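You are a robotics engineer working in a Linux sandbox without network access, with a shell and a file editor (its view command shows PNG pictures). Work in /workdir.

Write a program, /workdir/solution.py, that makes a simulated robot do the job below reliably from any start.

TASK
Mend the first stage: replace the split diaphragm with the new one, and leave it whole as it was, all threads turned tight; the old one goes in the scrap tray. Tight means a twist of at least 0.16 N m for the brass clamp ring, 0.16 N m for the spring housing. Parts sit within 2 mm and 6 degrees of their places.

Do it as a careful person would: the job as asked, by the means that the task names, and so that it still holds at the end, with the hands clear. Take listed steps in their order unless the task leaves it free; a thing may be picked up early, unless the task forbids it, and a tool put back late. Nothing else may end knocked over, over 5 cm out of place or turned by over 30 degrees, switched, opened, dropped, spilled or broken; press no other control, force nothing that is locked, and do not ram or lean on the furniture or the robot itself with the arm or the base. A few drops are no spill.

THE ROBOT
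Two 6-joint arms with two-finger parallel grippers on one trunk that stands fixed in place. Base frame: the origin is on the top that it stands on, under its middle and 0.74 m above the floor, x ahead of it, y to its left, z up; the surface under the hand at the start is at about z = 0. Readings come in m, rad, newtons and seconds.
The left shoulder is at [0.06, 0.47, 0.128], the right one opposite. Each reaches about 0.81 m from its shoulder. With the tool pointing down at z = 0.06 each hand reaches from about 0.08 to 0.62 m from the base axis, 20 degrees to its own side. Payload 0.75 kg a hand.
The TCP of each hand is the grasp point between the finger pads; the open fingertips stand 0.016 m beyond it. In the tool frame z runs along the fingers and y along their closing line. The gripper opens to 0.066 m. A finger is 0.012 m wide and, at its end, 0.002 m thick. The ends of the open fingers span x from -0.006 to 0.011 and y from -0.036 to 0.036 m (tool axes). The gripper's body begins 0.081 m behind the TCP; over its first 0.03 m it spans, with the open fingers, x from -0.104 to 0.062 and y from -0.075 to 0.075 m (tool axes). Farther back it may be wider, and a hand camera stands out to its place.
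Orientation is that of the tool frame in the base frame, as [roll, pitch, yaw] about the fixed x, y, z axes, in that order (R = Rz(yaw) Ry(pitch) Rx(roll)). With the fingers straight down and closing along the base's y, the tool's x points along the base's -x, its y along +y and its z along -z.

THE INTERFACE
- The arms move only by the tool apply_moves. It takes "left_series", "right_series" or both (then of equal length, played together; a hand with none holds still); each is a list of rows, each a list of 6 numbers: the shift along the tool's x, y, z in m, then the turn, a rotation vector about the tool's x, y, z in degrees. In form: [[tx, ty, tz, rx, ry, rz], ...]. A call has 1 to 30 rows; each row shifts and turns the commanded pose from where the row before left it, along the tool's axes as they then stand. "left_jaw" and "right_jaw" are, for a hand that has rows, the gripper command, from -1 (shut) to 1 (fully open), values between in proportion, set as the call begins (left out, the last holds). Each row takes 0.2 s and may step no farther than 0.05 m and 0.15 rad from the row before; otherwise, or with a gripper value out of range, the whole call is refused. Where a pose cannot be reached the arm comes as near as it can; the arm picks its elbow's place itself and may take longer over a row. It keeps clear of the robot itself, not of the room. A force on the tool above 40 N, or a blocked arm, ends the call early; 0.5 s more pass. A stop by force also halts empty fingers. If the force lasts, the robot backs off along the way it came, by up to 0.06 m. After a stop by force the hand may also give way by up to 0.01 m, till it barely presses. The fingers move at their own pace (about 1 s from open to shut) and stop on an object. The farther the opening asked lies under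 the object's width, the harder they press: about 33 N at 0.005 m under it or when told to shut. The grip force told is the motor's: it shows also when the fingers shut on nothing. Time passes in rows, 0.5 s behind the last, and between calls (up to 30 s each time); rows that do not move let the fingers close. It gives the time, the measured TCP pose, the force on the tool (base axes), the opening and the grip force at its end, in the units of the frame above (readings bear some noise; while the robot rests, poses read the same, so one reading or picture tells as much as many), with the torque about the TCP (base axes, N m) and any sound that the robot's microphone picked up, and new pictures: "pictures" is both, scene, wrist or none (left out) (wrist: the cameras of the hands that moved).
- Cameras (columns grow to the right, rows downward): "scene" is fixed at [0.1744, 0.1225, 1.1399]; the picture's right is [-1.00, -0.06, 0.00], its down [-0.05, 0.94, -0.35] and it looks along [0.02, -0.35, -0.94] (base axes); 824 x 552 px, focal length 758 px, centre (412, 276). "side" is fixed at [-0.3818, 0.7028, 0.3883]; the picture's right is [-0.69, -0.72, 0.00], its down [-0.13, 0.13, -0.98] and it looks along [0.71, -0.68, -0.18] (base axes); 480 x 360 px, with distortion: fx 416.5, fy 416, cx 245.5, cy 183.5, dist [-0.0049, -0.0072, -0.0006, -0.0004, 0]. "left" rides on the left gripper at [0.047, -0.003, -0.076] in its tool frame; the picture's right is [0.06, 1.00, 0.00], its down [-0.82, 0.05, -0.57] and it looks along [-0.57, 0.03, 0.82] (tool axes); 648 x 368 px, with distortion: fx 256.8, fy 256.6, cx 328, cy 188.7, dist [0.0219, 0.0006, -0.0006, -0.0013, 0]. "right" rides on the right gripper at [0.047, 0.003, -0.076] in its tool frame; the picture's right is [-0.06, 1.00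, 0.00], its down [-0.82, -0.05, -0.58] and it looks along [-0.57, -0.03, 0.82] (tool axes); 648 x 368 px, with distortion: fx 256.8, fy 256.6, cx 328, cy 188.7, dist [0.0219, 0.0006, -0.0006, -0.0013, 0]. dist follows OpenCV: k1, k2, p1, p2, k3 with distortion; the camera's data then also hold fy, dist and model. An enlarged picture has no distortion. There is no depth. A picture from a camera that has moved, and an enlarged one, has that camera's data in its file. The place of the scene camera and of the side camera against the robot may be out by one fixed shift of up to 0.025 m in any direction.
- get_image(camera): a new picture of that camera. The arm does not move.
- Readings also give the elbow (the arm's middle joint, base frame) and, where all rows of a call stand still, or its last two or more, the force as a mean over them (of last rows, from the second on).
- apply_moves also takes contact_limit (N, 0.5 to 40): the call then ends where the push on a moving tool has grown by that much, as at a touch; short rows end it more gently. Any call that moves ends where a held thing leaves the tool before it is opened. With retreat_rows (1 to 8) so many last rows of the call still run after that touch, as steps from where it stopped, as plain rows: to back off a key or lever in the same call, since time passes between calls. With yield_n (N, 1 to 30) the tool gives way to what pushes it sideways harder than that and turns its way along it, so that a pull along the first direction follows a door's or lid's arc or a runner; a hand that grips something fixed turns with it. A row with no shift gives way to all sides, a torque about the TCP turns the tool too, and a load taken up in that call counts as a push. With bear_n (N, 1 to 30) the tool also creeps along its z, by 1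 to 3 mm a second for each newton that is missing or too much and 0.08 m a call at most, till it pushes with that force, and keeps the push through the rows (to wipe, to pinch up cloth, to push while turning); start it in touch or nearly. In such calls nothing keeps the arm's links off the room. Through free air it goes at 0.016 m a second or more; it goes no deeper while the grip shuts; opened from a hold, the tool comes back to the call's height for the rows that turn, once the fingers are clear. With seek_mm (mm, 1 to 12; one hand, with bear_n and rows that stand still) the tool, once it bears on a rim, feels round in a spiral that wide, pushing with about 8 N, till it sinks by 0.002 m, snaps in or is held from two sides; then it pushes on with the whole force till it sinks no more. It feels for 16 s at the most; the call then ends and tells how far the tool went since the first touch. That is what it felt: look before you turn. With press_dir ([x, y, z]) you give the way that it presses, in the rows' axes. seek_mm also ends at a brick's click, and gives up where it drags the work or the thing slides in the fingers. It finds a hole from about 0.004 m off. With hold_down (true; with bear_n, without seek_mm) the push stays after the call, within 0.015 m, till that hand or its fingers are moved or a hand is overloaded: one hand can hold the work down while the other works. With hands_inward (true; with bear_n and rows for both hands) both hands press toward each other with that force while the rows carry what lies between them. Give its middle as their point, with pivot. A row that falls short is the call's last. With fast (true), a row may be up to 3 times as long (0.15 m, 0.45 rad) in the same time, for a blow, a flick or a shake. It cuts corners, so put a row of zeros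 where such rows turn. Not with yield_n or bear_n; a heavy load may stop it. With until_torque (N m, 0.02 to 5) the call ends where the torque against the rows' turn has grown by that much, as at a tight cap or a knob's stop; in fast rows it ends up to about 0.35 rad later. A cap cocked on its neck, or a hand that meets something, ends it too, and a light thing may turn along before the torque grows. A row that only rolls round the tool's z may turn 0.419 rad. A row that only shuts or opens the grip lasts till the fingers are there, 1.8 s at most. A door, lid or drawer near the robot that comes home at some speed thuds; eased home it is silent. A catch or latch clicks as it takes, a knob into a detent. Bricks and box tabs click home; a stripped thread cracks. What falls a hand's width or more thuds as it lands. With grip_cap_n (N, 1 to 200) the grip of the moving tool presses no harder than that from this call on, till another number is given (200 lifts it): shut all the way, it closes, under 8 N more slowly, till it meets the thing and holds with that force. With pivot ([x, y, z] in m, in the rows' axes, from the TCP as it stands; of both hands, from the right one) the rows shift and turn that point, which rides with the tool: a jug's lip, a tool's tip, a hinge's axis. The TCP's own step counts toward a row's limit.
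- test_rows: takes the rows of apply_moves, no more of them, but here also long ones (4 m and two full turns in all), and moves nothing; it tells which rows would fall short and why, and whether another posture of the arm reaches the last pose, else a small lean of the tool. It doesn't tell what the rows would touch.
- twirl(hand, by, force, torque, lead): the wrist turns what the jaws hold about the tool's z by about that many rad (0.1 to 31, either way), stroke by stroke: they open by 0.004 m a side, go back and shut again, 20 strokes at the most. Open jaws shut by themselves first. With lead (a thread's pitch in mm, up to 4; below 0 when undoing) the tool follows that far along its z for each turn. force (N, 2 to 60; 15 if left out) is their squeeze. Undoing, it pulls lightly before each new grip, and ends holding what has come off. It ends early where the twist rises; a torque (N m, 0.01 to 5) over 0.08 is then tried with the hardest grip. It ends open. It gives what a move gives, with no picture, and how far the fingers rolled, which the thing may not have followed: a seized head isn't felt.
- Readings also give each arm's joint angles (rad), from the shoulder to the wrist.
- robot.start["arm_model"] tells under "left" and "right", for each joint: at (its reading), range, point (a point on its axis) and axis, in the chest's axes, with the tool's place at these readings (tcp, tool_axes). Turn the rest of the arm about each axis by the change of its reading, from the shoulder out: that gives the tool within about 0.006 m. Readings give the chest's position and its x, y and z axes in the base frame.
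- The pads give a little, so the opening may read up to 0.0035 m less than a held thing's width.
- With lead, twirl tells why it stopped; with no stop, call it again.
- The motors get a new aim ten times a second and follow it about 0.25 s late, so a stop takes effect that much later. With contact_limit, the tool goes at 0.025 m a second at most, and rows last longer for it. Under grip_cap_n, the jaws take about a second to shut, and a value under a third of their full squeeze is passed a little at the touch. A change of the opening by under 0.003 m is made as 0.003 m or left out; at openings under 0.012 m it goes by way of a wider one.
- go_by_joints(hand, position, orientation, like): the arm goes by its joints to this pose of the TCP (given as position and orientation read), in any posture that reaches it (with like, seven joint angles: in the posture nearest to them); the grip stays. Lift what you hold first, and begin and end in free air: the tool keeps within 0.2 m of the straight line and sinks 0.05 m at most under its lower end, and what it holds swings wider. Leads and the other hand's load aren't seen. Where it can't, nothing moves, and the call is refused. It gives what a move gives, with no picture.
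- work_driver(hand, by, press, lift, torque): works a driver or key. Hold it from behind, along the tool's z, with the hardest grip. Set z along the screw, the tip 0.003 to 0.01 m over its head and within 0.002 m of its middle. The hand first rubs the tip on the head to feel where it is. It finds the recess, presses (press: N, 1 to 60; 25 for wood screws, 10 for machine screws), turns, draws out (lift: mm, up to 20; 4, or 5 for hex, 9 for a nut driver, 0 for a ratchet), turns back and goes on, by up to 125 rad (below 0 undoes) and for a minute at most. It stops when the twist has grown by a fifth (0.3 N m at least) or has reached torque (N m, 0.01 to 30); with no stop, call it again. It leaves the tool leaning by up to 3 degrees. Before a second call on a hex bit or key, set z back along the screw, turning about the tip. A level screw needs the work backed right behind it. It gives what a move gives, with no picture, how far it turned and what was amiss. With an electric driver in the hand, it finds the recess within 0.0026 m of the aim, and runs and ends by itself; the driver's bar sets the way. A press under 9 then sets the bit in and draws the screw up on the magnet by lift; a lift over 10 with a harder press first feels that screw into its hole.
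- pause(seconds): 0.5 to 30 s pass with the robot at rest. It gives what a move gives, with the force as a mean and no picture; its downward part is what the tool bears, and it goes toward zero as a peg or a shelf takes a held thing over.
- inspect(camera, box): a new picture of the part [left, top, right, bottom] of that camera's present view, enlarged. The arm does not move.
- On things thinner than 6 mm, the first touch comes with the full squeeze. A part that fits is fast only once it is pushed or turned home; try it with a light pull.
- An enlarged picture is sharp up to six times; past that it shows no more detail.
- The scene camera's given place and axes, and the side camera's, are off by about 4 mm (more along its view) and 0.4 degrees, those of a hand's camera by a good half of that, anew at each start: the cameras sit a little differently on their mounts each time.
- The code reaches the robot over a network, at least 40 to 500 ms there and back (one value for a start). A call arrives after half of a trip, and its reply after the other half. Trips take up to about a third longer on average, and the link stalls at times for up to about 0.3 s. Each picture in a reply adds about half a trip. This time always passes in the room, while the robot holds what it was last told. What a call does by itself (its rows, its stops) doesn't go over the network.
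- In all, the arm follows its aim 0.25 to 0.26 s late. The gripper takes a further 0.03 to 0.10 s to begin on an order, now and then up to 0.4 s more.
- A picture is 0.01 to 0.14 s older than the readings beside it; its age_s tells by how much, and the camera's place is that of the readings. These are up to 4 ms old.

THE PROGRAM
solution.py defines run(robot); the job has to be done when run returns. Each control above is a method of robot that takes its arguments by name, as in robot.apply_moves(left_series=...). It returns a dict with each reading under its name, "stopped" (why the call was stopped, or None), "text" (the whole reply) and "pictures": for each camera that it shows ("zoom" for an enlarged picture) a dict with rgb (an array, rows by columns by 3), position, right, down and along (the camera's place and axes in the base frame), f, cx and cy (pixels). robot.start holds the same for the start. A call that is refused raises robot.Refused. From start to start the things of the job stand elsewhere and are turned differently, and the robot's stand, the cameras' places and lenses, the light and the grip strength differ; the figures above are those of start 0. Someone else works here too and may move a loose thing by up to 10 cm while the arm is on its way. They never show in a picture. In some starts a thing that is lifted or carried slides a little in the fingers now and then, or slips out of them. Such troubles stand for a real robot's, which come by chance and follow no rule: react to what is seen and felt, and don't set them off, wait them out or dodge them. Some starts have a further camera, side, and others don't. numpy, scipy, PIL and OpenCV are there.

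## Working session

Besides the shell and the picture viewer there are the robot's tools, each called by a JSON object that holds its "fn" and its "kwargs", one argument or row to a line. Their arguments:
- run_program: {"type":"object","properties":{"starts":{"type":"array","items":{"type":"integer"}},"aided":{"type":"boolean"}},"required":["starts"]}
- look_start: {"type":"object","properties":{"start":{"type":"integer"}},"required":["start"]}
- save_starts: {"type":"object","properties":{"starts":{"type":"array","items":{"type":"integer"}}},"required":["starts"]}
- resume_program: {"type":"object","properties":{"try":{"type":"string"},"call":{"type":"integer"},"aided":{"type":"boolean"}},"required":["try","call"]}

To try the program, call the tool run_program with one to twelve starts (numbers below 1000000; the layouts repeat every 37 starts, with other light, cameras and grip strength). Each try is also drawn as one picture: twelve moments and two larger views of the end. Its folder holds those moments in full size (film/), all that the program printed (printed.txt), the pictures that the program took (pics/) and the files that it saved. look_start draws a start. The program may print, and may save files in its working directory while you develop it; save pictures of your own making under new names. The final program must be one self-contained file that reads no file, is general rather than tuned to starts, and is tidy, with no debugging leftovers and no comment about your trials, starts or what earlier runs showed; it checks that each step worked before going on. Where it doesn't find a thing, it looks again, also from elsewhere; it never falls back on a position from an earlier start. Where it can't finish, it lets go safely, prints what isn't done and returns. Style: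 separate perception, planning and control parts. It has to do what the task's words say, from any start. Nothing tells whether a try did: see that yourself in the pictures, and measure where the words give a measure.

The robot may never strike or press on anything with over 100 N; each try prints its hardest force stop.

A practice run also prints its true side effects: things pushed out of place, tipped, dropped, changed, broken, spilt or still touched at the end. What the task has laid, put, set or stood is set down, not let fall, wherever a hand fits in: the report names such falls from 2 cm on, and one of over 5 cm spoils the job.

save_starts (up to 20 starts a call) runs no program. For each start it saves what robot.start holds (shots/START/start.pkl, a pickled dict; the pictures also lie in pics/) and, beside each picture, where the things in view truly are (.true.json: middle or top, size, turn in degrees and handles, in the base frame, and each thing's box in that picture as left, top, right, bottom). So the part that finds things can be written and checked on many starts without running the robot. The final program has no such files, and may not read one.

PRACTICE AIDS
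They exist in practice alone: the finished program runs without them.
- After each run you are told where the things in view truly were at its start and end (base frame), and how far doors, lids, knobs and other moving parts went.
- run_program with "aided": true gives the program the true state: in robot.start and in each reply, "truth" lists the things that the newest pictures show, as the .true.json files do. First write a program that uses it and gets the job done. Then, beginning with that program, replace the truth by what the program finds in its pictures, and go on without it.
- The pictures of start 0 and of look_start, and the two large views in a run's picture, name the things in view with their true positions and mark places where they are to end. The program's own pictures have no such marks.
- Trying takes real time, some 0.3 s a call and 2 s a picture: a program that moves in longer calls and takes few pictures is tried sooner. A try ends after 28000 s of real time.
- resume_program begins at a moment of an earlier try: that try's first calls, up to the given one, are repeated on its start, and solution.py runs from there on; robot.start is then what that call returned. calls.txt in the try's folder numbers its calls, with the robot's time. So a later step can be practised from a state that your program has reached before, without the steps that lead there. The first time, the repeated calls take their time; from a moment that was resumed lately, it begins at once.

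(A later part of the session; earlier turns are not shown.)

```bash
cd /workdir && cat src/a_geo.py src/c_plan.py
```

```text
"""Replace the split diaphragm of a regulator's first stage, using the right arm.

Pictures of the holder first tell how the arm and its camera differ from their readings.
The upper parts are then taken off and stood on the table, the diaphragm is changed, and
all goes back on in reverse order.  Each part is measured with the hand camera before it
is taken, while it is held and after it is let go.

The file has four parts: geometry, perception, planning and control.  The job at the end
strings them together.  Lengths are in metres and angles in radians.
"""
import itertools
from contextlib import suppress
from dataclasses import dataclass, replace
from functools import partial

import cv2
import numpy as np
from scipy.ndimage import gaussian_filter1d, map_coordinates
from scipy.optimize import least_squares
from scipy.spatial.transform import Rotation

MM = 1e-3
UP = np.array([0.0, 0.0, 1.0])
UPRIGHT = (0.0, 0.0)  # the tool's lean: about the line along which the fingers close, and sideways
LEVEL = (0.0, 0.0)    # a part's tilt: about the base's x and y


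class Trouble(Exception):
    """A step could not be done."""


# =============================================================================
# Geometry
# =============================================================================

def turn(vector):
    """Rotation matrix of a rotation vector."""
    return cv2.Rodrigues(np.asarray(vector, float))[0]


def turn_vector(matrix):
    return Rotation.from_matrix(matrix).as_rotvec()


def about_z(angle):
    return turn([0.0, 0.0, angle])


def tilted(tilt):
    """The axes of a part with this tilt."""
    return turn([tilt[0], tilt[1], 0.0])


def pointing_down(yaw, lean=UPRIGHT):
    """Tool axes with the fingers down; at yaw 0 the camera is on the robot's side."""
    return about_z(yaw) @ turn([lean[1], 0.0, 0.0]) @ turn([0.0, lean[0], 0.0]) @ np.diag([-1.0, 1.0, -1.0])


def lean_along(axis, yaw):
    """The lean at which the tool, turned to this yaw, points down an axis."""
    ahead, left, up = about_z(-yaw) @ axis
    return float(np.arcsin(ahead)), float(-np.arctan2(left, up))


def at_height(xy, z):
    return np.array([xy[0], xy[1], z], float)


def norm(vector):
    return float(np.linalg.norm(vector))


class Chain:
    """Kinematics of the six moving joints of the right arm, in the base frame."""

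    MOVING = [0, 1, 3, 4, 5, 6]

    def __init__(self, start):
        model = start["arm_model"]["right"]
        chest = np.array(start["chest position"], float)
        self.home = np.array(model["at"], float)[self.MOVING]
        self.points = np.array(model["point"], float)[self.MOVING] + chest
        axes = np.array(model["axis"], float)[self.MOVING]
        self.axes = axes / np.linalg.norm(axes, axis=1, keepdims=True)
        self.tcp = np.array(model["tcp"], float) + chest
        self.tool = Rotation.from_matrix(np.array(model["tool_axes"], float).T).as_matrix()

    def _walk(self, joints):
        rot, shift, frames = np.eye(3), np.zeros(3), []
        for point, axis, angle in zip(self.points, self.axes, joints - self.home):
            frames.append((rot @ point + shift, rot @ axis))
            step = turn(axis * angle)
            shift = shift + rot @ (point - step @ point)
            rot = rot @ step
        return rot @ self.tcp + shift, rot @ self.tool, frames

    def forward(self, joints):
        return self._walk(joints)[:2]

    def jacobian(self, joints, point=(0.0, 0.0, 0.0)):
        """Motion of a point that rides with the tool, and the tool's turn, per joint."""
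        tcp, axes, frames = self._walk(joints)
        origins, directions = (np.array(column) for column in zip(*frames))
        return np.vstack([np.cross(directions, tcp + axes @ point - origins).T, directions.T])

    def inverse(self, position, axes, seed):
        joints = np.array(seed, float)
        for _ in range(40):
            tcp, now = self.forward(joints)
            error = np.r_[position - tcp, turn_vector(axes @ now.T)]
            if norm(error) < 1e-7:
                return joints
            step = np.linalg.lstsq(self.jacobian(joints), error, rcond=1e-6)[0]
            joints += step * min(1.0, 0.4 / np.abs(step).max())
        raise Trouble("a pose is out of the arm's reach")


# =============================================================================
# Planning
# =============================================================================

@dataclass(frozen=True)
class Part:
    """A part of the first stage.  Heights are those of its underside over the table."""
    name: str
    shape: Shape
    radius: float
    height: float
    seat: float          # where it sits when all is put together
    entry: float         # where, coming down, it begins to go into or over what is below
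    below: float         # the top of what is below it
    width: float         # between the fingers
    hold: float          # fingertips over its underside
    thread: float = 0.0  # how far it goes down on its thread
    squeeze: float = 200.0  # N, at the most

    @property
    def tips(self):
        """Where its axis passes the fingertips, in the tool frame: on the roll axis if it is to be turned."""
        return np.array([0.9 * MM if self.thread else 3.9 * MM, 0.0, FINGERTIP])

    @property
    def full_turn(self):
        """The angle between loose and tight."""
        return self.thread / LEAD

    def outline(self, place, margin=5 * MM):
        return np.vstack([place + ring_points(self.radius + margin, z, 12)[0] for z in (0, self.height)])


def part_in_mm(name, shape, *lengths):
    return Part(name, shape, *(length * MM for length in lengths))


LEAD = 1.5 * MM / (2 * np.pi)  # of both threads, per radian
OLD_DIAPHRAGM = part_in_mm("split diaphragm", DIAPHRAGM_SHAPE, 13, 13, 85, 90, 90, 8, 7.7)
NEW_DIAPHRAGM = replace(OLD_DIAPHRAGM, name="new diaphragm")
THRUST_RING = part_in_mm("thrust ring", THRUST_RING_SHAPE, 12.5, 8, 88, 90, 98, 25, 4.4)
CLAMP_RING = part_in_mm("clamp ring", CLAMP_RING_SHAPE, 19, 18, 82, 94, 98, 38, 3.0, 4.5)
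PAD = part_in_mm("spring pad", PAD_SHAPE, 8.5, 18, 94, 100, 100, 10, 10.5)
SPRING = part_in_mm("spring with its guide", SPRING_SHAPE, 10, 36, 102, 112, 112, 18, 4.0)
HOUSING = part_in_mm("spring housing", HOUSING_SHAPE, 24, 71.3, 72.4, 100, 138, 48, 14.0, 6.0)
# On its side the housing is reckoned from its neck, and held so lightly that it swings upright.
LYING_HOUSING = replace(HOUSING, shape=LYING_SHAPE, radius=62 * MM, height=40 * MM, width=31 * MM, hold=-6 * MM,
                        thread=0.0, squeeze=3.5)
UPPER_PARTS = [THRUST_RING, CLAMP_RING, PAD, SPRING, HOUSING]
PARKING_ORDER = [SPRING, THRUST_RING, PAD, CLAMP_RING, HOUSING]

# The hand as boxes, each from a height over the fingertips up: height, tool x from, to, half y.
HAND = np.array([(0, -12, 16, 40), (20, -16, 22, 55), (45, -25, 30, 70), (65, -30, 70, 78),
                 (93, -107, 70, 78), (125, -120, 40, 35), (170, -120, 40, 35)]) * MM
FITTINGS = 30 * MM, 75 * MM                   # how far out and up the body's ports and its inlet's wheel reach
INLET = 40 * MM                               # from the body to that wheel, toward the plate's right end
BEYOND = 0.14                                 # from the holder to the tall things that stand behind it
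BESIDE = 0.09                                 # from the holder to the white board on its right
LEANS = (0.0, 0.25, -0.25, 0.45, -0.45, 0.7, -0.7)
LOOKOUT = np.array([0.27, -0.10, 0.26])       # the left end of the line from which the hand looks down on the table
LOOKOUT_RANGE = (0.08, -0.62), (0.38, 0.06)   # what it can aim at from there


@dataclass
class Obstacle:
    place: np.ndarray
    radius: float
    height: float


def hand_clearance(place, yaw, tip_height, obstacles):
    """The least level distance between the hand over this place and the obstacles."""
    least, axes = 1.0, pointing_down(yaw)
    for obstacle in obstacles:
        x, y, _ = axes.T @ at_height(obstacle.place[:2] - place[:2], 0.0)
        for start, back, front, half in HAND:
            if tip_height + start < obstacle.height + 2 * MM:
                least = min(least, np.hypot(max(back - x, x - front, 0), max(abs(y) - half, 0)) - obstacle.radius)
    return least


def hand_points(width):
    """Points all over the hand, from between its fingertips, when these are round something."""
    tips = [(x, side * (width / 2 + y), 0.0) for x in (-6 * MM, 6 * MM) for y in (0.0, 12 * MM) for side in (-1, 1)]
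    return np.array(tips + [(x, y, 6 * MM - start) for start, back, front, half in HAND[1:]
                            for x in np.linspace(back, front, 14) for y in np.linspace(-half, half, 14)])


def lookouts(near):
    """Poses of the tool (place, lean) for looking round a place, each with the point that it looks at.

    They take in ever farther parts of the table, and then all of them once more from aside.
    """
    aims = np.clip(near[:2] + lattice(2.0, 1.0)[:, :2] * [0.11, 0.17], *LOOKOUT_RANGE)
    aims = np.unique([(x if y > -0.3 else max(x, 0.14), y) for x, y in aims], axis=0)  # not at the arm's own foot
    for aside, (x, y) in itertools.product((0.0, 0.12), sorted(aims, key=lambda aim: norm(aim - near[:2]))):
        place = np.minimum(LOOKOUT, [x + 0.13, y, 1.0])
        place[1] += np.copysign(aside, np.mean(LOOKOUT_RANGE, axis=0)[1] - y)
        yield place, ((place[0] + 0.03 - x) / 0.3, 0.0), np.array([x, y, 0.0])


def parking_orders():
    """Orders in which the parts may be given their spots, the usual one first."""
    return [order[first:] + order[:first] for first in range(len(PARKING_ORDER))
            for order in (PARKING_ORDER, PARKING_ORDER[::-1])]


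def askew_poses(axis):
    """How the housing may hang (place, tilt) when one side of its rim has caught on the clamp ring."""
    return [(at_height(axis, HOUSING.entry - 21 * MM * np.sin(slant)), slant * about_z(heading)[:2, 0])
            for slant, count in ((0.42, 14), (0.2, 7), (0.0, 1)) for heading in np.arange(count) * 2 * np.pi / count]


def within(points, frame, half):
    """Which points lie over a level rectangle; frame is its (x, y, yaw)."""
    local = (points[..., :2] - frame[:2]) @ about_z(frame[2])[:2, :2]
    return np.all(np.abs(local) < half, axis=-1)


class Bench:
    """What is known of the things on the table, and where that leaves room."""

    def __init__(self, shoulder):
        self.shoulder = shoulder[:2]
        self.holder = self.tray = None               # (x, y, yaw)
        self.off_centre = np.zeros(2)                # the body's axis from the middle of the holder's plate
        self.stack = [OLD_DIAPHRAGM] + UPPER_PARTS   # what is on the body, from the bottom up
        self.undone = 0.0                            # how far the uppermost part is turned from tight
        self.places = {}                             # where the other parts were last
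        self.spots = {}                              # where they are to stand when off the body

    @property
    def axis(self):
        return self.holder[:2] + self.off_centre

    @property
    def top(self):
        return max([OLD_DIAPHRAGM.below] + [self.height_of(part) + part.height for part in self.stack])

    def take_from_stack(self, part):
        self.stack.remove(part)
        self.undone = 0.0

    def height_of(self, part):
        """Of the underside of a part on the body."""
        return part.seat + (np.clip(LEAD * self.undone, 0.0, part.thread) if part is self.stack[-1] else 0.0)

    def holder_outline(self):
        corners = np.array([[1, 1, 0], [1, -1, 0], [-1, 1, 0], [-1, -1, 0]]) * np.r_[PLATE_HALF + 4 * MM, 0]
        return in_base(self.holder, np.vstack([corners + PLATE_TOP * UP, ring_points(0.02, self.top, 8)[0]]))

    def ground(self, points, obstacles=(), margin=0.0):
        """The height of what is under each of these points, or within a margin of that."""
        heights = np.zeros(len(points))
        heights[within(points, self.tray, TRAY_HALF + margin)] = TRAY_RIM
        heights[within(points, self.tray, TRAY_HALF - 6 * MM - margin)] = TRAY_FLOOR
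        heights[within(points, self.holder, PLATE_HALF + margin)] = PLATE_TOP
        heights[points[:, 0] > self.holder[0] + BEYOND - margin] = 0.2
        for thing in obstacles:
            near = np.linalg.norm(points[:, :2] - thing.place[:2], axis=1) < thing.radius + margin
            heights[near] = np.maximum(heights[near], thing.height)
        return heights

    def standing_places(self, part, middle, reach):
        """A fine grid of the places round a point at which a lost part could stand."""
        points = at_height(middle, 0.0) + lattice(reach, 2 * MM)
        points[:, 2] = self.ground(points, self.obstacles(part), part.radius / 2)
        return points[np.isin(points[:, 2], (0.0, TRAY_FLOOR, PLATE_TOP))]

    def obstacles(self, *but):
        """What stands up from the table: the first stage, the robot itself and all loose parts but these."""
        inlet = in_base(self.holder, np.array([-np.copysign(INLET, np.sin(self.holder[2])), 0.0, 0.0]))
        return ([Obstacle(self.holder, 26 * MM, self.top), Obstacle(self.holder, *FITTINGS), Obstacle(inlet, *FITTINGS),
                 Obstacle(self.shoulder, 0.105, 0.12), Obstacle(np.zeros(2), 0.09, 0.4)]
                + [Obstacle(place, part.radius, place[2] + part.height)
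                   for part, place in self.places.items() if part not in but])

    def usual_yaw(self, place):
        """The hand's turn at a place.

        The fingers close across the arm, the way in which it moves most exactly, except
        where the hand's body would then reach out to what stands beyond the holder.
        """
        if place[0] > self.holder[0] - 0.035 and abs(place[1] - self.holder[1]) > 0.1:
            return np.copysign(np.pi / 2, place[1] - self.holder[1])
        away = place[:2] - self.shoulder
        return float(np.arctan2(away[1], away[0]))

    def has_room(self, hand, place, hold, obstacles, margin):
        """Whether the points of the hand, with its fingertips round a place, keep a margin from everything."""
        points = place + hand @ pointing_down(*hold).T
        return np.all(points[:, 2] > self.ground(points, obstacles, margin) - 1.5 * MM)

    def holds_for(self, part, form, place, tilt, without=None, margins=(3 * MM, -4 * MM)):
        """The ways (yaw, lean) in which the hand has room to take a part in the form that it has, the best first.

        The fingers have to close square to the part's axis.  If that lies, the hand had
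        best lean toward its top, so that coming upright helps to raise the part.  One of
        the other parts may be left out of the reckoning.
        """
        usual = self.usual_yaw(place)
        if form is part:
            holds = [(yaw, (lean, 0.0)) for yaw in usual + np.linspace(-2.4, 2.4, 17) for lean in LEANS]
        else:
            yaws = np.arctan2(-tilt[0], tilt[1]) + np.pi * np.array([-1, 0, 1])
            holds = [(yaw, lean) for yaw in yaws[abs(yaws) < np.pi] for lean in itertools.product(LEANS, LEANS)]
        to_top = tilted(tilt)[:2, 2]
        holds.sort(key=lambda hold: 20 * norm(pointing_down(*hold)[:2, 2] + 0.25 * to_top) + abs(hold[0] - usual))
        hand, obstacles, free = hand_points(form.width), self.obstacles(part, without), []
        for margin, hold in itertools.product(margins, holds):
            if hold not in free and self.has_room(hand, place + form.hold * UP, hold, obstacles, margin):
                free.append(hold)
        return free

    def parking_spots(self, part, away_from=None):
        """Spots where a part can stand and be taken again: first those nearest the holder, or farthest from a place.

        The other parts' spots have to stay within the hand's reach too.
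        """
        taken = {other: spot for other, spot in self.spots.items() if other is not part}
        obstacles = [Obstacle(spot, other.radius, other.height) for other, spot in taken.items()]
        hand, obstacles = hand_points(FULL_OPENING), obstacles + self.obstacles(part)
        grid = [np.array([x, y, 0.0]) for x in np.arange(0.12, 0.33, 0.01) for y in np.arange(-0.28, 0.06, 0.01)]
        grid.sort(key=lambda spot: norm(spot[:2] - self.holder[:2]) if away_from is None else -norm(spot - away_from))
        for margin, spot in itertools.product((10 * MM, 5 * MM), grid):
            itself, yaw = [Obstacle(spot, part.radius, part.height)], self.usual_yaw(spot)
            if (self.ground(spot[None], obstacles, part.radius + 2 * margin)[0] == 0
                    and hand_clearance(spot, yaw, part.hold - 3 * MM, obstacles) > margin
                    and self.has_room(hand, spot + part.hold * UP, (yaw, UPRIGHT), [], margin)
                    and all(hand_clearance(place, self.usual_yaw(place), other.hold - 3 * MM, itself) > margin
                            for other, place in taken.items())):
                yield spot
```

```bash
cd /workdir && ./mk.sh e20.py && cat src/z_dev.py
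```

```text
import pickle, contextlib, traceback, base64, zlib, sys, io
np.set_printoptions(precision=3, suppress=True, linewidth=200)
STATE=None
PARTS={p.name:p for p in [OLD_DIAPHRAGM,NEW_DIAPHRAGM]+UPPER_PARTS}
NAMES={'split diaphragm':['split diaphragm'],'new diaphragm':['new diaphragm'],'thrust ring':['white thrust ring'],'clamp ring':['brass clamp ring'],'spring pad':['black spring pad'],'spring with its guide':['main spring','red spring guide'],'spring housing':['spring housing']}
def chain_names():
    f=sys._getframe(2); out=[]
    while f:
        n=f.f_code.co_name
        if n in('main','go_on','run','attempt'): break
        if not n.startswith(('_','<')) and n not in('g','shift','wrapped','turn_part'): out.append(n)
        f=f.f_back
    return '.'.join(out[::-1][-3:])
class Log:
    def __init__(self, robot):
        self._r=robot; self.start=robot.start; self.Refused=robot.Refused; self.log=[('start',{},self._strip(robot.start))]; self.n=0; self.truth={}; self._tr(robot.start); self.job=None; self.pending=None; self.fits=[]
    def _tr(self,r):
        for t in r.get('truth',[]) or []:
            o=self.truth.get(t['name']); self.truth[t['name']]=t
            if o and 'centre' in t and t['name'] not in sum(NAMES.values(),[]) and (norm(np.array(o['centre'])-t['centre'])>0.0025 or abs(o.get('yaw',0)-t.get('yaw',0))>3): print(f"!! #{self.n} MOVED {t['name']} {o['centre']} {o.get('yaw')} -> {t['centre']} {t.get('yaw')}")
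    def _strip(self,r):
        d={k:v for k,v in r.items() if k!='pictures'}
        d['pictures']={c:{k:v for k,v in p.items() if k!='rgb'} for c,p in (r.get('pictures') or {}).items()}
        return d
    def __getattr__(self,name):
        f=getattr(self._r,name)
        def g(**k):
            r=f(**k); self.n+=1; self._tr(r)
            d=self._strip(r); d['by']=chain_names()
            if self.job is not None: d['rig']=self.job.arm.rig.errors.copy()
            self.log.append((name,k,d))
            for c,p in (r.get('pictures') or {}).items(): cv2.imwrite(f'c{self.n:03d}_{c}.png',p['rgb'][:,:,::-1])
            if name=='apply_moves' and self.job is not None:
                a=self.job.arm; a._note(r); tell(self.job,d['by'])
            return r
        return g
    def save(self): pickle.dump(self.log,open('log.pkl','wb')); pickle.dump(self.fits,open('fits.pkl','wb'))
def extra(r):
    return ' | '.join(l for l in r['text'].split('\n') if not l.startswith(('left_','right_','chest','time_s','right joints','truth')))[:300]
def tell(job,tag):
    a=job.arm; r=a.reading; rv=np.degrees(turn_vector(a.axes@pointing_down(a.yaw).T)); point=job.point if job.held else (0,0,FINGERTIP)
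    print(f"#{a.robot.n} {tag} t={r['time_s']:.0f} {'p' if job.held else 'tips'}={(a.where(point)*1e3).round(1)} tilt={rv[:2].round(1)} j6={a.joints[5]:.2f} F={[round(f) for f in r['right_contact_force']]} Tz={r['right_torque'][2]} w={r['right_gripper_width']*1e3:.1f} {extra(r)}")
def truth_of(r,names):
    now={t['name']:t for t in r.log[-1][2].get('truth',[])}
    return ' ; '.join(f"{n.split()[0]} {[round(v*1e3) for v in now[n]['centre'][:2]+now[n]['foot_top_z'][:1]]} y{now[n]['yaw']:.0f} t{now[n]['tilt']}" for n in names if n in now)
LOG=None
def spy(name,show):
    f=globals()[name]
    def wrapped(*a,**k):
        out=f(*a,**k); show(out,*a,**k); return out
    globals()[name]=wrapped
def show_fit(f,view,shape,guess,**k):
    fr=sys._getframe(2); part=None
    while fr and part is None: part=fr.f_locals.get('part'); fr=fr.f_back
    by=chain_names()
    LOG.fits.append(dict(n=LOG.n,part=part.name,by=by,guess=guess,k={a:b for a,b in k.items() if a!='others'},place=f.place,tilt=f.tilt,share=f.share,holder=LOG.job.bench.holder,stack=[p.name for p in LOG.job.bench.stack]))
    print(f"  #{LOG.n} fit {by} {part.name[:12]} d={((f.place-guess)*1e3).round(1)} at {(f.place*1e3).round(1)} tilt={np.degrees(f.tilt).round(1)} share={f.share:.2f} | {truth_of(LOG,NAMES[part.name]+['first stage body'])}")
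spy('fit_shape',show_fit)
spy('follow_holder',lambda o,*a,**k: print(f'  #{LOG.n} holder {(o[0][:2]*1e3).round(1)} {o[0][2]:.3f} n={o[1]}'))
spy('calibrate',lambda o,rig,*a,**k: print(f'  #{LOG.n} calibrate {(o[0][:2]*1e3).round(1)} share={o[1]:.2f} {(rig.errors*1e3).round(1)}'))
spy('spot_outline',lambda o,*a,**k: print(f'  #{LOG.n} outline {[p.round(3).tolist() for p in o]} | '+truth_of(LOG,['scrap tray','first stage body','spring housing'])))
spy('spot_blue_disc',lambda o,*a,**k: print(f'  #{LOG.n} blue {o}'))
class Pk(pickle.Pickler):
    def persistent_id(self,o): return o.name if isinstance(o,Part) else None
class Un(pickle.Unpickler):
    def persistent_load(self,n): return PARTS[n]
def MARK(job,what,**k):
    a=job.arm; r=a.robot
    d=dict(job={n:v for n,v in vars(job).items() if n not in('arm','bench')},bench=vars(job.bench),arm={n:v for n,v in vars(a).items() if n not in('robot','chain','rig')},errors=a.rig.errors,start=r.log[0][2],n=r.n,stage=job.stage,what=what,k=k,truth=r.truth)
    d['arm']['reading']=r._strip(a.reading)
    with open(f'state_{r.n:03d}.pkl','wb') as f: Pk(f).dump(d)
    print(f'== mark {r.n} {what} stage {job.stage}')
def restore(r):
    d=Un(io.BytesIO(zlib.decompress(base64.b64decode(STATE)))).load()
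    s=dict(d['start']); s['pictures']={'right':dict(s['pictures']['right'],rgb=np.zeros((368,648,3),np.uint8))}
    r.start=s; r.log=[('start',{},d['start'])]+[('old',{},{})]*d['n']; r.n=d['n']; r.truth=d['truth']
    job=Job(r); vars(job).update(d['job']); vars(job.bench).update(d['bench']); vars(job.arm).update(d['arm']); job.arm.rig.errors=d['errors']; r.job=job
    return job,d
def go_on(job,first,last=99):
    for i,(words,action) in enumerate(job.steps()):
        if first<=i<=last:
            job.stage=i; MARK(job,'stage')
            if not job.attempt(words,action): print('GAVE UP',words); MARK(job,'gaveup'); break
    else: print('ALL DONE')
    job.withdraw(); job.arm.robot.get_image(camera='scene')
_recover=Job.recover
def recover(job):
    MARK(job,'trouble'); _recover(job)
Job.recover=recover
spy('spot_standing',lambda o,*a,**k: print(f'  #{LOG.n} standing {[(p*1e3).round().tolist() for p in o]}'))
def run(robot):
    global LOG
    with open('out.txt','w',buffering=1) as f, contextlib.redirect_stdout(f):
        r=LOG=Log(robot)
        try: main(r)
        except Exception:
            traceback.print_exc(file=f)
            with contextlib.suppress(Exception): MARK(r.job,'failed'); r.get_image(camera='right'); print([t for t in r.log[-1][2].get('truth',[]) if t['name'] in sum(NAMES.values(),[])])
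        finally: r.save()
def no_long_search():
    _locate=Job.locate
    def locate(job,part):
        _lr=Job.look_round
        def lr(job,near,reach=None): return itertools.islice(_lr(job,near,reach),1)
        Job.look_round=lr
        try: return _locate(job,part)
        except Trouble as t:
            if 'nowhere' in str(t): raise RuntimeError('nowhere')
            raise
        finally: Job.look_round=_lr
    Job.locate=locate
```

{"fn": "run_program", "kwargs": {
  "starts": [378,382,392,394,397,398,400,401,403,404],
  "aided": true
}}

```text
start 378: the program ran to its end; ended at 777 s after 487 calls; force stops 0; side effects: none; picture: runs/064_start378/film.png
truly, at the start (base frame, m): first stage body middle [0.273, -0.301, 0.045], turned -79.0 degrees; new diaphragm middle [0.278, -0.485, 0.023], turned -119.0 degrees; spring housing middle [0.273, -0.301, 0.108], turned -79.0 degrees; reducer scrap top [0.308, -0.132, 0.004], turned -97.0 degrees; first stage leaflet middle [0.495, -0.293, 0.133], turned -85.0 degrees; new part board middle [0.275, -0.483, 0.009], turned -119.0 degrees; orange towel middle [0.247, 0.31, 0.019], its own corners [[0.218, 0.262, 0.003], [0.162, 0.346, 0.003], [0.197, 0.359, 0.04], [0.371, 0.226, 0.003]], 36% lying open; scrap tray middle [0.308, -0.132, 0.011], turned -97.0 degrees
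truly, at the end (base frame, m): first stage body middle [0.273, -0.301, 0.045], turned -79.0 degrees; new diaphragm middle [0.272, -0.301, 0.091], turned 7.0 degrees; spring housing middle [0.273, -0.301, 0.108], turned 165.0 degrees; split diaphragm middle [0.297, -0.132, 0.01], turned -24.0 degrees; reducer scrap top [0.308, -0.132, 0.004], turned -97.0 degrees; first stage leaflet middle [0.495, -0.293, 0.133], turned -85.0 degrees; scrap tray middle [0.308, -0.132, 0.011], turned -97.0 degrees; new part board middle [0.274, -0.483, 0.009], turned -120.0 degrees; orange towel middle [0.247, 0.31, 0.019], its own corners [[0.218, 0.262, 0.003], [0.162, 0.346, 0.003], [0.197, 0.359, 0.04], [0.371, 0.226, 0.003]], 36% lying open

start 382: the program ran to its end; ended at 751 s after 494 calls; force stops 0; side effects: none; picture: runs/064_start382/film.png
truly, at the start (base frame, m): first stage body middle [0.271, -0.309, 0.045], turned -69.0 degrees; new diaphragm middle [0.304, -0.534, 0.023], turned -108.0 degrees; spring housing middle [0.271, -0.309, 0.108], turned -69.0 degrees; reducer scrap top [0.306, -0.128, 0.004], turned -91.0 degrees; first stage leaflet middle [0.48, -0.307, 0.133], turned -89.0 degrees; new part board middle [0.3, -0.533, 0.009], turned -108.0 degrees; orange towel middle [0.248, 0.31, 0.019], its own corners [[0.218, 0.262, 0.003], [0.162, 0.346, 0.003], [0.197, 0.359, 0.04], [0.371, 0.225, 0.003]], 36% lying open; scrap tray middle [0.306, -0.128, 0.011], turned -91.0 degrees
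truly, at the end (base frame, m): first stage body middle [0.267, -0.308, 0.045], turned -67.0 degrees; new diaphragm middle [0.267, -0.308, 0.091], turned 16.0 degrees; spring housing middle [0.267, -0.308, 0.108], turned 172.0 degrees; split diaphragm middle [0.295, -0.13, 0.01], turned -16.0 degrees; reducer scrap top [0.307, -0.127, 0.004], turned -91.0 degrees; first stage leaflet middle [0.48, -0.307, 0.133], turned -89.0 degrees; scrap tray middle [0.307, -0.127, 0.011], turned -91.0 degrees; new part board middle [0.299, -0.533, 0.009], turned -108.0 degrees; orange towel middle [0.248, 0.31, 0.019], its own corners [[0.218, 0.262, 0.003], [0.162, 0.346, 0.003], [0.197, 0.359, 0.04], [0.371, 0.225, 0.003]], 36% lying open

start 392: the program ran to its end; ended at 735 s after 479 calls; force stops 0; side effects: none; picture: runs/064_start392/film.png
truly, at the start (base frame, m): first stage body middle [0.273, -0.301, 0.045], turned -87.0 degrees; new diaphragm middle [0.256, -0.533, 0.023], turned -110.0 degrees; spring housing middle [0.273, -0.301, 0.108], turned -87.0 degrees; reducer scrap top [0.302, -0.13, 0.004], turned -84.0 degrees; first stage leaflet middle [0.491, -0.289, 0.133], turned -89.0 degrees; new part board middle [0.252, -0.532, 0.009], turned -110.0 degrees; orange towel middle [0.247, 0.31, 0.019], its own corners [[0.218, 0.262, 0.003], [0.162, 0.346, 0.003], [0.197, 0.359, 0.04], [0.371, 0.226, 0.003]], 36% lying open; scrap tray middle [0.302, -0.13, 0.011], turned -84.0 degrees
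truly, at the end (base frame, m): first stage body middle [0.273, -0.301, 0.045], turned -87.0 degrees; new diaphragm middle [0.273, -0.301, 0.091], turned 19.0 degrees; spring housing middle [0.273, -0.301, 0.108], turned 147.0 degrees; split diaphragm middle [0.293, -0.13, 0.01], turned -37.0 degrees; reducer scrap top [0.302, -0.129, 0.004], turned -84.0 degrees; first stage leaflet middle [0.491, -0.289, 0.133], turned -89.0 degrees; scrap tray middle [0.302, -0.129, 0.011], turned -84.0 degrees; new part board middle [0.252, -0.532, 0.009], turned -110.0 degrees; orange towel middle [0.247, 0.31, 0.019], its own corners [[0.218, 0.262, 0.003], [0.162, 0.346, 0.003], [0.197, 0.359, 0.04], [0.371, 0.226, 0.003]], 36% lying open

start 394: the program ran to its end; ended at 687 s after 474 calls; force stops 0; side effects: none; picture: runs/064_start394/film.png
truly, at the start (base frame, m): first stage body middle [0.266, -0.303, 0.045], turned -76.0 degrees; new diaphragm middle [0.276, -0.52, 0.023], turned -89.0 degrees; spring housing middle [0.266, -0.303, 0.108], turned -76.0 degrees; reducer scrap top [0.306, -0.129, 0.004], turned -92.0 degrees; first stage leaflet middle [0.496, -0.338, 0.133], turned -89.0 degrees; orange towel middle [0.247, 0.31, 0.019], its own corners [[0.218, 0.262, 0.003], [0.162, 0.346, 0.003], [0.197, 0.359, 0.04], [0.371, 0.226, 0.003]], 36% lying open; new part board middle [0.272, -0.521, 0.009], turned -89.0 degrees; scrap tray middle [0.306, -0.129, 0.011], turned -92.0 degrees
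truly, at the end (base frame, m): first stage body middle [0.266, -0.303, 0.045], turned -76.0 degrees; new diaphragm middle [0.266, -0.303, 0.091], turned 42.0 degrees; spring housing middle [0.266, -0.303, 0.108], turned 166.0 degrees; split diaphragm middle [0.294, -0.127, 0.01], turned -29.0 degrees; reducer scrap top [0.305, -0.128, 0.004], turned -92.0 degrees; first stage leaflet middle [0.496, -0.338, 0.133], turned -89.0 degrees; scrap tray middle [0.305, -0.128, 0.011], turned -92.0 degrees; new part board middle [0.272, -0.52, 0.009], turned -89.0 degrees; orange towel middle [0.247, 0.31, 0.019], its own corners [[0.218, 0.262, 0.003], [0.162, 0.346, 0.003], [0.197, 0.359, 0.04], [0.371, 0.226, 0.003]], 36% lying open

start 397: the program ran to its end; ended at 790 s after 475 calls; force stops 0; side effects: none; picture: runs/064_start397/film.png
truly, at the start (base frame, m): first stage body middle [0.267, -0.33, 0.045], turned -97.0 degrees; new diaphragm middle [0.275, -0.491, 0.023], turned -123.0 degrees; spring housing middle [0.267, -0.33, 0.108], turned -97.0 degrees; reducer scrap top [0.303, -0.131, 0.004], turned -84.0 degrees; new part board middle [0.272, -0.489, 0.009], turned -123.0 degrees; orange towel middle [0.247, 0.31, 0.019], its own corners [[0.218, 0.262, 0.003], [0.162, 0.346, 0.003], [0.197, 0.359, 0.04], [0.371, 0.226, 0.003]], 36% lying open; first stage leaflet middle [0.509, -0.264, 0.133], turned -96.0 degrees; scrap tray middle [0.303, -0.131, 0.011], turned -84.0 degrees
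truly, at the end (base frame, m): first stage body middle [0.267, -0.33, 0.045], turned -97.0 degrees; new diaphragm middle [0.267, -0.33, 0.091], turned 1.0 degrees; spring housing middle [0.267, -0.33, 0.108], turned 140.0 degrees; split diaphragm middle [0.293, -0.132, 0.01], turned -41.0 degrees; reducer scrap top [0.303, -0.13, 0.004], turned -84.0 degrees; first stage leaflet middle [0.509, -0.264, 0.133], turned -96.0 degrees; new part board middle [0.271, -0.489, 0.009], turned -123.0 degrees; scrap tray middle [0.303, -0.13, 0.011], turned -84.0 degrees; orange towel middle [0.247, 0.31, 0.019], its own corners [[0.218, 0.262, 0.003], [0.162, 0.346, 0.003], [0.197, 0.359, 0.04], [0.371, 0.226, 0.003]], 36% lying open

start 398: the program ran to its end; ended at 723 s after 527 calls; force stops 0; side effects: none; picture: runs/064_start398/film.png
truly, at the start (base frame, m): first stage body middle [0.271, -0.309, 0.045], turned -85.0 degrees; new diaphragm middle [0.286, -0.525, 0.023], turned -54.0 degrees; spring housing middle [0.271, -0.309, 0.108], turned -85.0 degrees; reducer scrap top [0.303, -0.132, 0.004], turned -99.0 degrees; first stage leaflet middle [0.499, -0.362, 0.133], turned -82.0 degrees; orange towel middle [0.247, 0.31, 0.019], its own corners [[0.218, 0.262, 0.003], [0.162, 0.346, 0.003], [0.197, 0.359, 0.04], [0.371, 0.226, 0.003]], 36% lying open; scrap tray middle [0.303, -0.132, 0.011], turned -99.0 degrees; new part board middle [0.283, -0.528, 0.009], turned -54.0 degrees
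truly, at the end (base frame, m): first stage body middle [0.271, -0.309, 0.045], turned -85.0 degrees; new diaphragm middle [0.27, -0.31, 0.091], turned 74.0 degrees; spring housing middle [0.271, -0.309, 0.108], turned 151.0 degrees; split diaphragm middle [0.29, -0.131, 0.01], turned -33.0 degrees; reducer scrap top [0.304, -0.132, 0.004], turned -99.0 degrees; first stage leaflet middle [0.499, -0.362, 0.133], turned -82.0 degrees; scrap tray middle [0.304, -0.132, 0.011], turned -99.0 degrees; new part board middle [0.283, -0.527, 0.009], turned -54.0 degrees; orange towel middle [0.247, 0.31, 0.019], its own corners [[0.218, 0.262, 0.003], [0.162, 0.346, 0.003], [0.197, 0.359, 0.04], [0.371, 0.226, 0.003]], 36% lying open

start 400: the program ran to its end; ended at 706 s after 491 calls; force stops 0; side effects: none; picture: runs/064_start400/film.png
truly, at the start (base frame, m): first stage body middle [0.282, -0.308, 0.045], turned -82.0 degrees; new diaphragm middle [0.316, -0.526, 0.023], turned -83.0 degrees; spring housing middle [0.282, -0.308, 0.108], turned -82.0 degrees; reducer scrap top [0.313, -0.125, 0.004], turned -109.0 degrees; first stage leaflet middle [0.481, -0.428, 0.133], turned -89.0 degrees; orange towel middle [0.248, 0.31, 0.019], its own corners [[0.218, 0.262, 0.003], [0.162, 0.346, 0.003], [0.197, 0.359, 0.04], [0.371, 0.225, 0.003]], 36% lying open; scrap tray middle [0.313, -0.125, 0.011], turned -109.0 degrees; new part board middle [0.312, -0.527, 0.009], turned -83.0 degrees
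truly, at the end (base frame, m): first stage body middle [0.282, -0.308, 0.045], turned -82.0 degrees; new diaphragm middle [0.281, -0.308, 0.091], turned 42.0 degrees; spring housing middle [0.282, -0.308, 0.108], turned 156.0 degrees; split diaphragm middle [0.301, -0.126, 0.01], turned -28.0 degrees; reducer scrap top [0.314, -0.125, 0.004], turned -109.0 degrees; first stage leaflet middle [0.481, -0.428, 0.133], turned -89.0 degrees; scrap tray middle [0.314, -0.125, 0.011], turned -109.0 degrees; new part board middle [0.312, -0.527, 0.009], turned -83.0 degrees; orange towel middle [0.248, 0.31, 0.019], its own corners [[0.218, 0.262, 0.003], [0.162, 0.346, 0.003], [0.197, 0.359, 0.04], [0.371, 0.225, 0.003]], 36% lying open

start 401: the program ran to its end; ended at 758 s after 544 calls; force stops 0; side effects: none; picture: runs/064_start401/film.png
truly, at the start (base frame, m): first stage body middle [0.285, -0.323, 0.045], turned -103.0 degrees; new diaphragm middle [0.311, -0.526, 0.023], turned -81.0 degrees; spring housing middle [0.285, -0.323, 0.108], turned -103.0 degrees; reducer scrap top [0.306, -0.148, 0.004], turned -84.0 degrees; new part board middle [0.307, -0.526, 0.009], turned -81.0 degrees; first stage leaflet middle [0.512, -0.238, 0.133], turned -102.0 degrees; orange towel middle [0.247, 0.31, 0.019], its own corners [[0.218, 0.262, 0.003], [0.162, 0.346, 0.003], [0.197, 0.359, 0.04], [0.371, 0.226, 0.003]], 36% lying open; scrap tray middle [0.306, -0.148, 0.011], turned -84.0 degrees
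truly, at the end (base frame, m): first stage body middle [0.281, -0.32, 0.045], turned -99.0 degrees; new diaphragm middle [0.282, -0.32, 0.091], turned 43.0 degrees; spring housing middle [0.281, -0.32, 0.108], turned 135.0 degrees; split diaphragm middle [0.294, -0.149, 0.01], turned -44.0 degrees; reducer scrap top [0.307, -0.148, 0.004], turned -84.0 degrees; first stage leaflet middle [0.512, -0.238, 0.133], turned -102.0 degrees; scrap tray middle [0.307, -0.148, 0.011], turned -84.0 degrees; orange towel middle [0.247, 0.31, 0.019], its own corners [[0.218, 0.262, 0.003], [0.162, 0.346, 0.003], [0.197, 0.359, 0.04], [0.371, 0.226, 0.003]], 36% lying open; new part board middle [0.306, -0.526, 0.009], turned -81.0 degrees

start 403: the program ran to its end; ended at 659 s after 477 calls; force stops 0; side effects: none; picture: runs/064_start403/film.png
truly, at the start (base frame, m): first stage body middle [0.263, -0.338, 0.045], turned -76.0 degrees; new diaphragm middle [0.268, -0.513, 0.023], turned -105.0 degrees; spring housing middle [0.263, -0.338, 0.108], turned -76.0 degrees; reducer scrap top [0.305, -0.124, 0.004], turned -97.0 degrees; first stage leaflet middle [0.511, -0.327, 0.133], turned -81.0 degrees; orange towel middle [0.247, 0.31, 0.019], its own corners [[0.218, 0.262, 0.003], [0.162, 0.346, 0.003], [0.197, 0.359, 0.04], [0.371, 0.226, 0.003]], 36% lying open; scrap tray middle [0.305, -0.124, 0.011], turned -97.0 degrees; new part board middle [0.265, -0.512, 0.009], turned -105.0 degrees
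truly, at the end (base frame, m): first stage body middle [0.261, -0.337, 0.045], turned -74.0 degrees; new diaphragm middle [0.26, -0.338, 0.091], turned 17.0 degrees; spring housing middle [0.261, -0.337, 0.108], turned 158.0 degrees; split diaphragm middle [0.292, -0.122, 0.01], turned -20.0 degrees; reducer scrap top [0.305, -0.124, 0.004], turned -97.0 degrees; first stage leaflet middle [0.511, -0.327, 0.133], turned -81.0 degrees; new part board middle [0.264, -0.512, 0.009], turned -105.0 degrees; scrap tray middle [0.305, -0.124, 0.011], turned -97.0 degrees; orange towel middle [0.247, 0.31, 0.019], its own corners [[0.218, 0.262, 0.003], [0.162, 0.346, 0.003], [0.197, 0.359, 0.04], [0.371, 0.226, 0.003]], 36% lying open

start 404: the program ran to its end; ended at 779 s after 517 calls; force stops 0; side effects: none; picture: runs/064_start404/film.png
truly, at the start (base frame, m): first stage body middle [0.262, -0.306, 0.045], turned -85.0 degrees; new diaphragm middle [0.319, -0.521, 0.023], turned -109.0 degrees; spring housing middle [0.262, -0.306, 0.108], turned -85.0 degrees; reducer scrap top [0.307, -0.111, 0.004], turned -98.0 degrees; first stage leaflet middle [0.499, -0.339, 0.133], turned -88.0 degrees; new part board middle [0.315, -0.52, 0.009], turned -109.0 degrees; orange towel middle [0.248, 0.31, 0.019], its own corners [[0.218, 0.262, 0.003], [0.162, 0.346, 0.003], [0.197, 0.359, 0.04], [0.371, 0.225, 0.003]], 36% lying open; scrap tray middle [0.307, -0.111, 0.011], turned -98.0 degrees
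truly, at the end (base frame, m): first stage body middle [0.262, -0.306, 0.045], turned -85.0 degrees; spring housing middle [0.262, -0.306, 0.108], turned 146.0 degrees; split diaphragm middle [0.295, -0.109, 0.01], turned -38.0 degrees; reducer scrap top [0.308, -0.11, 0.004], turned -98.0 degrees; first stage leaflet middle [0.499, -0.339, 0.133], turned -88.0 degrees; scrap tray middle [0.308, -0.11, 0.011], turned -98.0 degrees; new part board middle [0.315, -0.52, 0.009], turned -109.0 degrees; orange towel middle [0.248, 0.31, 0.019], its own corners [[0.218, 0.262, 0.003], [0.162, 0.346, 0.003], [0.197, 0.359, 0.04], [0.371, 0.225, 0.003]], 36% lying open
```

```bash
cd /workdir && grep -E "Trying to|GAVE UP|ALL DONE|Traceback|!!|twist|N m\." runs/064_start*/out.txt | grep -v "^.*#[0-9]* [a-z_.]* t=" | cut -c1-220
```

```text
runs/064_start378/out.txt:The clamp ring is tight, at a twist of 0.38 N m.
runs/064_start378/out.txt:The spring housing is tight, at a twist of 0.36 N m.
runs/064_start378/out.txt:ALL DONE
runs/064_start382/out.txt:The clamp ring is tight, at a twist of 0.46 N m.
runs/064_start382/out.txt:The spring housing is tight, at a twist of 0.42 N m.
runs/064_start382/out.txt:ALL DONE
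runs/064_start392/out.txt:The clamp ring is tight, at a twist of 0.47 N m.
runs/064_start392/out.txt:The spring housing is tight, at a twist of 0.41 N m.
runs/064_start392/out.txt:ALL DONE
runs/064_start394/out.txt:The clamp ring is tight, at a twist of 0.35 N m.
runs/064_start394/out.txt:The spring housing is tight, at a twist of 0.37 N m.
runs/064_start394/out.txt:ALL DONE
runs/064_start397/out.txt:The clamp ring is tight, at a twist of 0.44 N m.
runs/064_start397/out.txt:The spring housing is tight, at a twist of 0.39 N m.
runs/064_start397/out.txt:ALL DONE
runs/064_start398/out.txt:The clamp ring is tight, at a twist of 0.36 N m.
runs/064_start398/out.txt:The spring housing is tight, at a twist of 0.40 N m.
runs/064_start398/out.txt:ALL DONE
runs/064_start400/out.txt:The clamp ring is tight, at a twist of 0.39 N m.
runs/064_start400/out.txt:The spring housing is tight, at a twist of 0.38 N m.
runs/064_start400/out.txt:ALL DONE
runs/064_start401/out.txt:The clamp ring is tight, at a twist of 0.38 N m.
runs/064_start401/out.txt:The spring housing is tight, at a twist of 0.54 N m.
runs/064_start401/out.txt:ALL DONE
runs/064_start403/out.txt:The clamp ring is tight, at a twist of 0.39 N m.
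runs/064_start403/out.txt:The spring housing is tight, at a twist of 0.40 N m.
runs/064_start403/out.txt:ALL DONE
runs/064_start404/out.txt:Trying to fit the clamp ring: it does not hang true enough in the fingers for its thread.
runs/064_start404/out.txt:The clamp ring is tight, at a twist of 0.36 N m.
runs/064_start404/out.txt:The spring housing is tight, at a twist of 0.57 N m.
runs/064_start404/out.txt:ALL DONE
```

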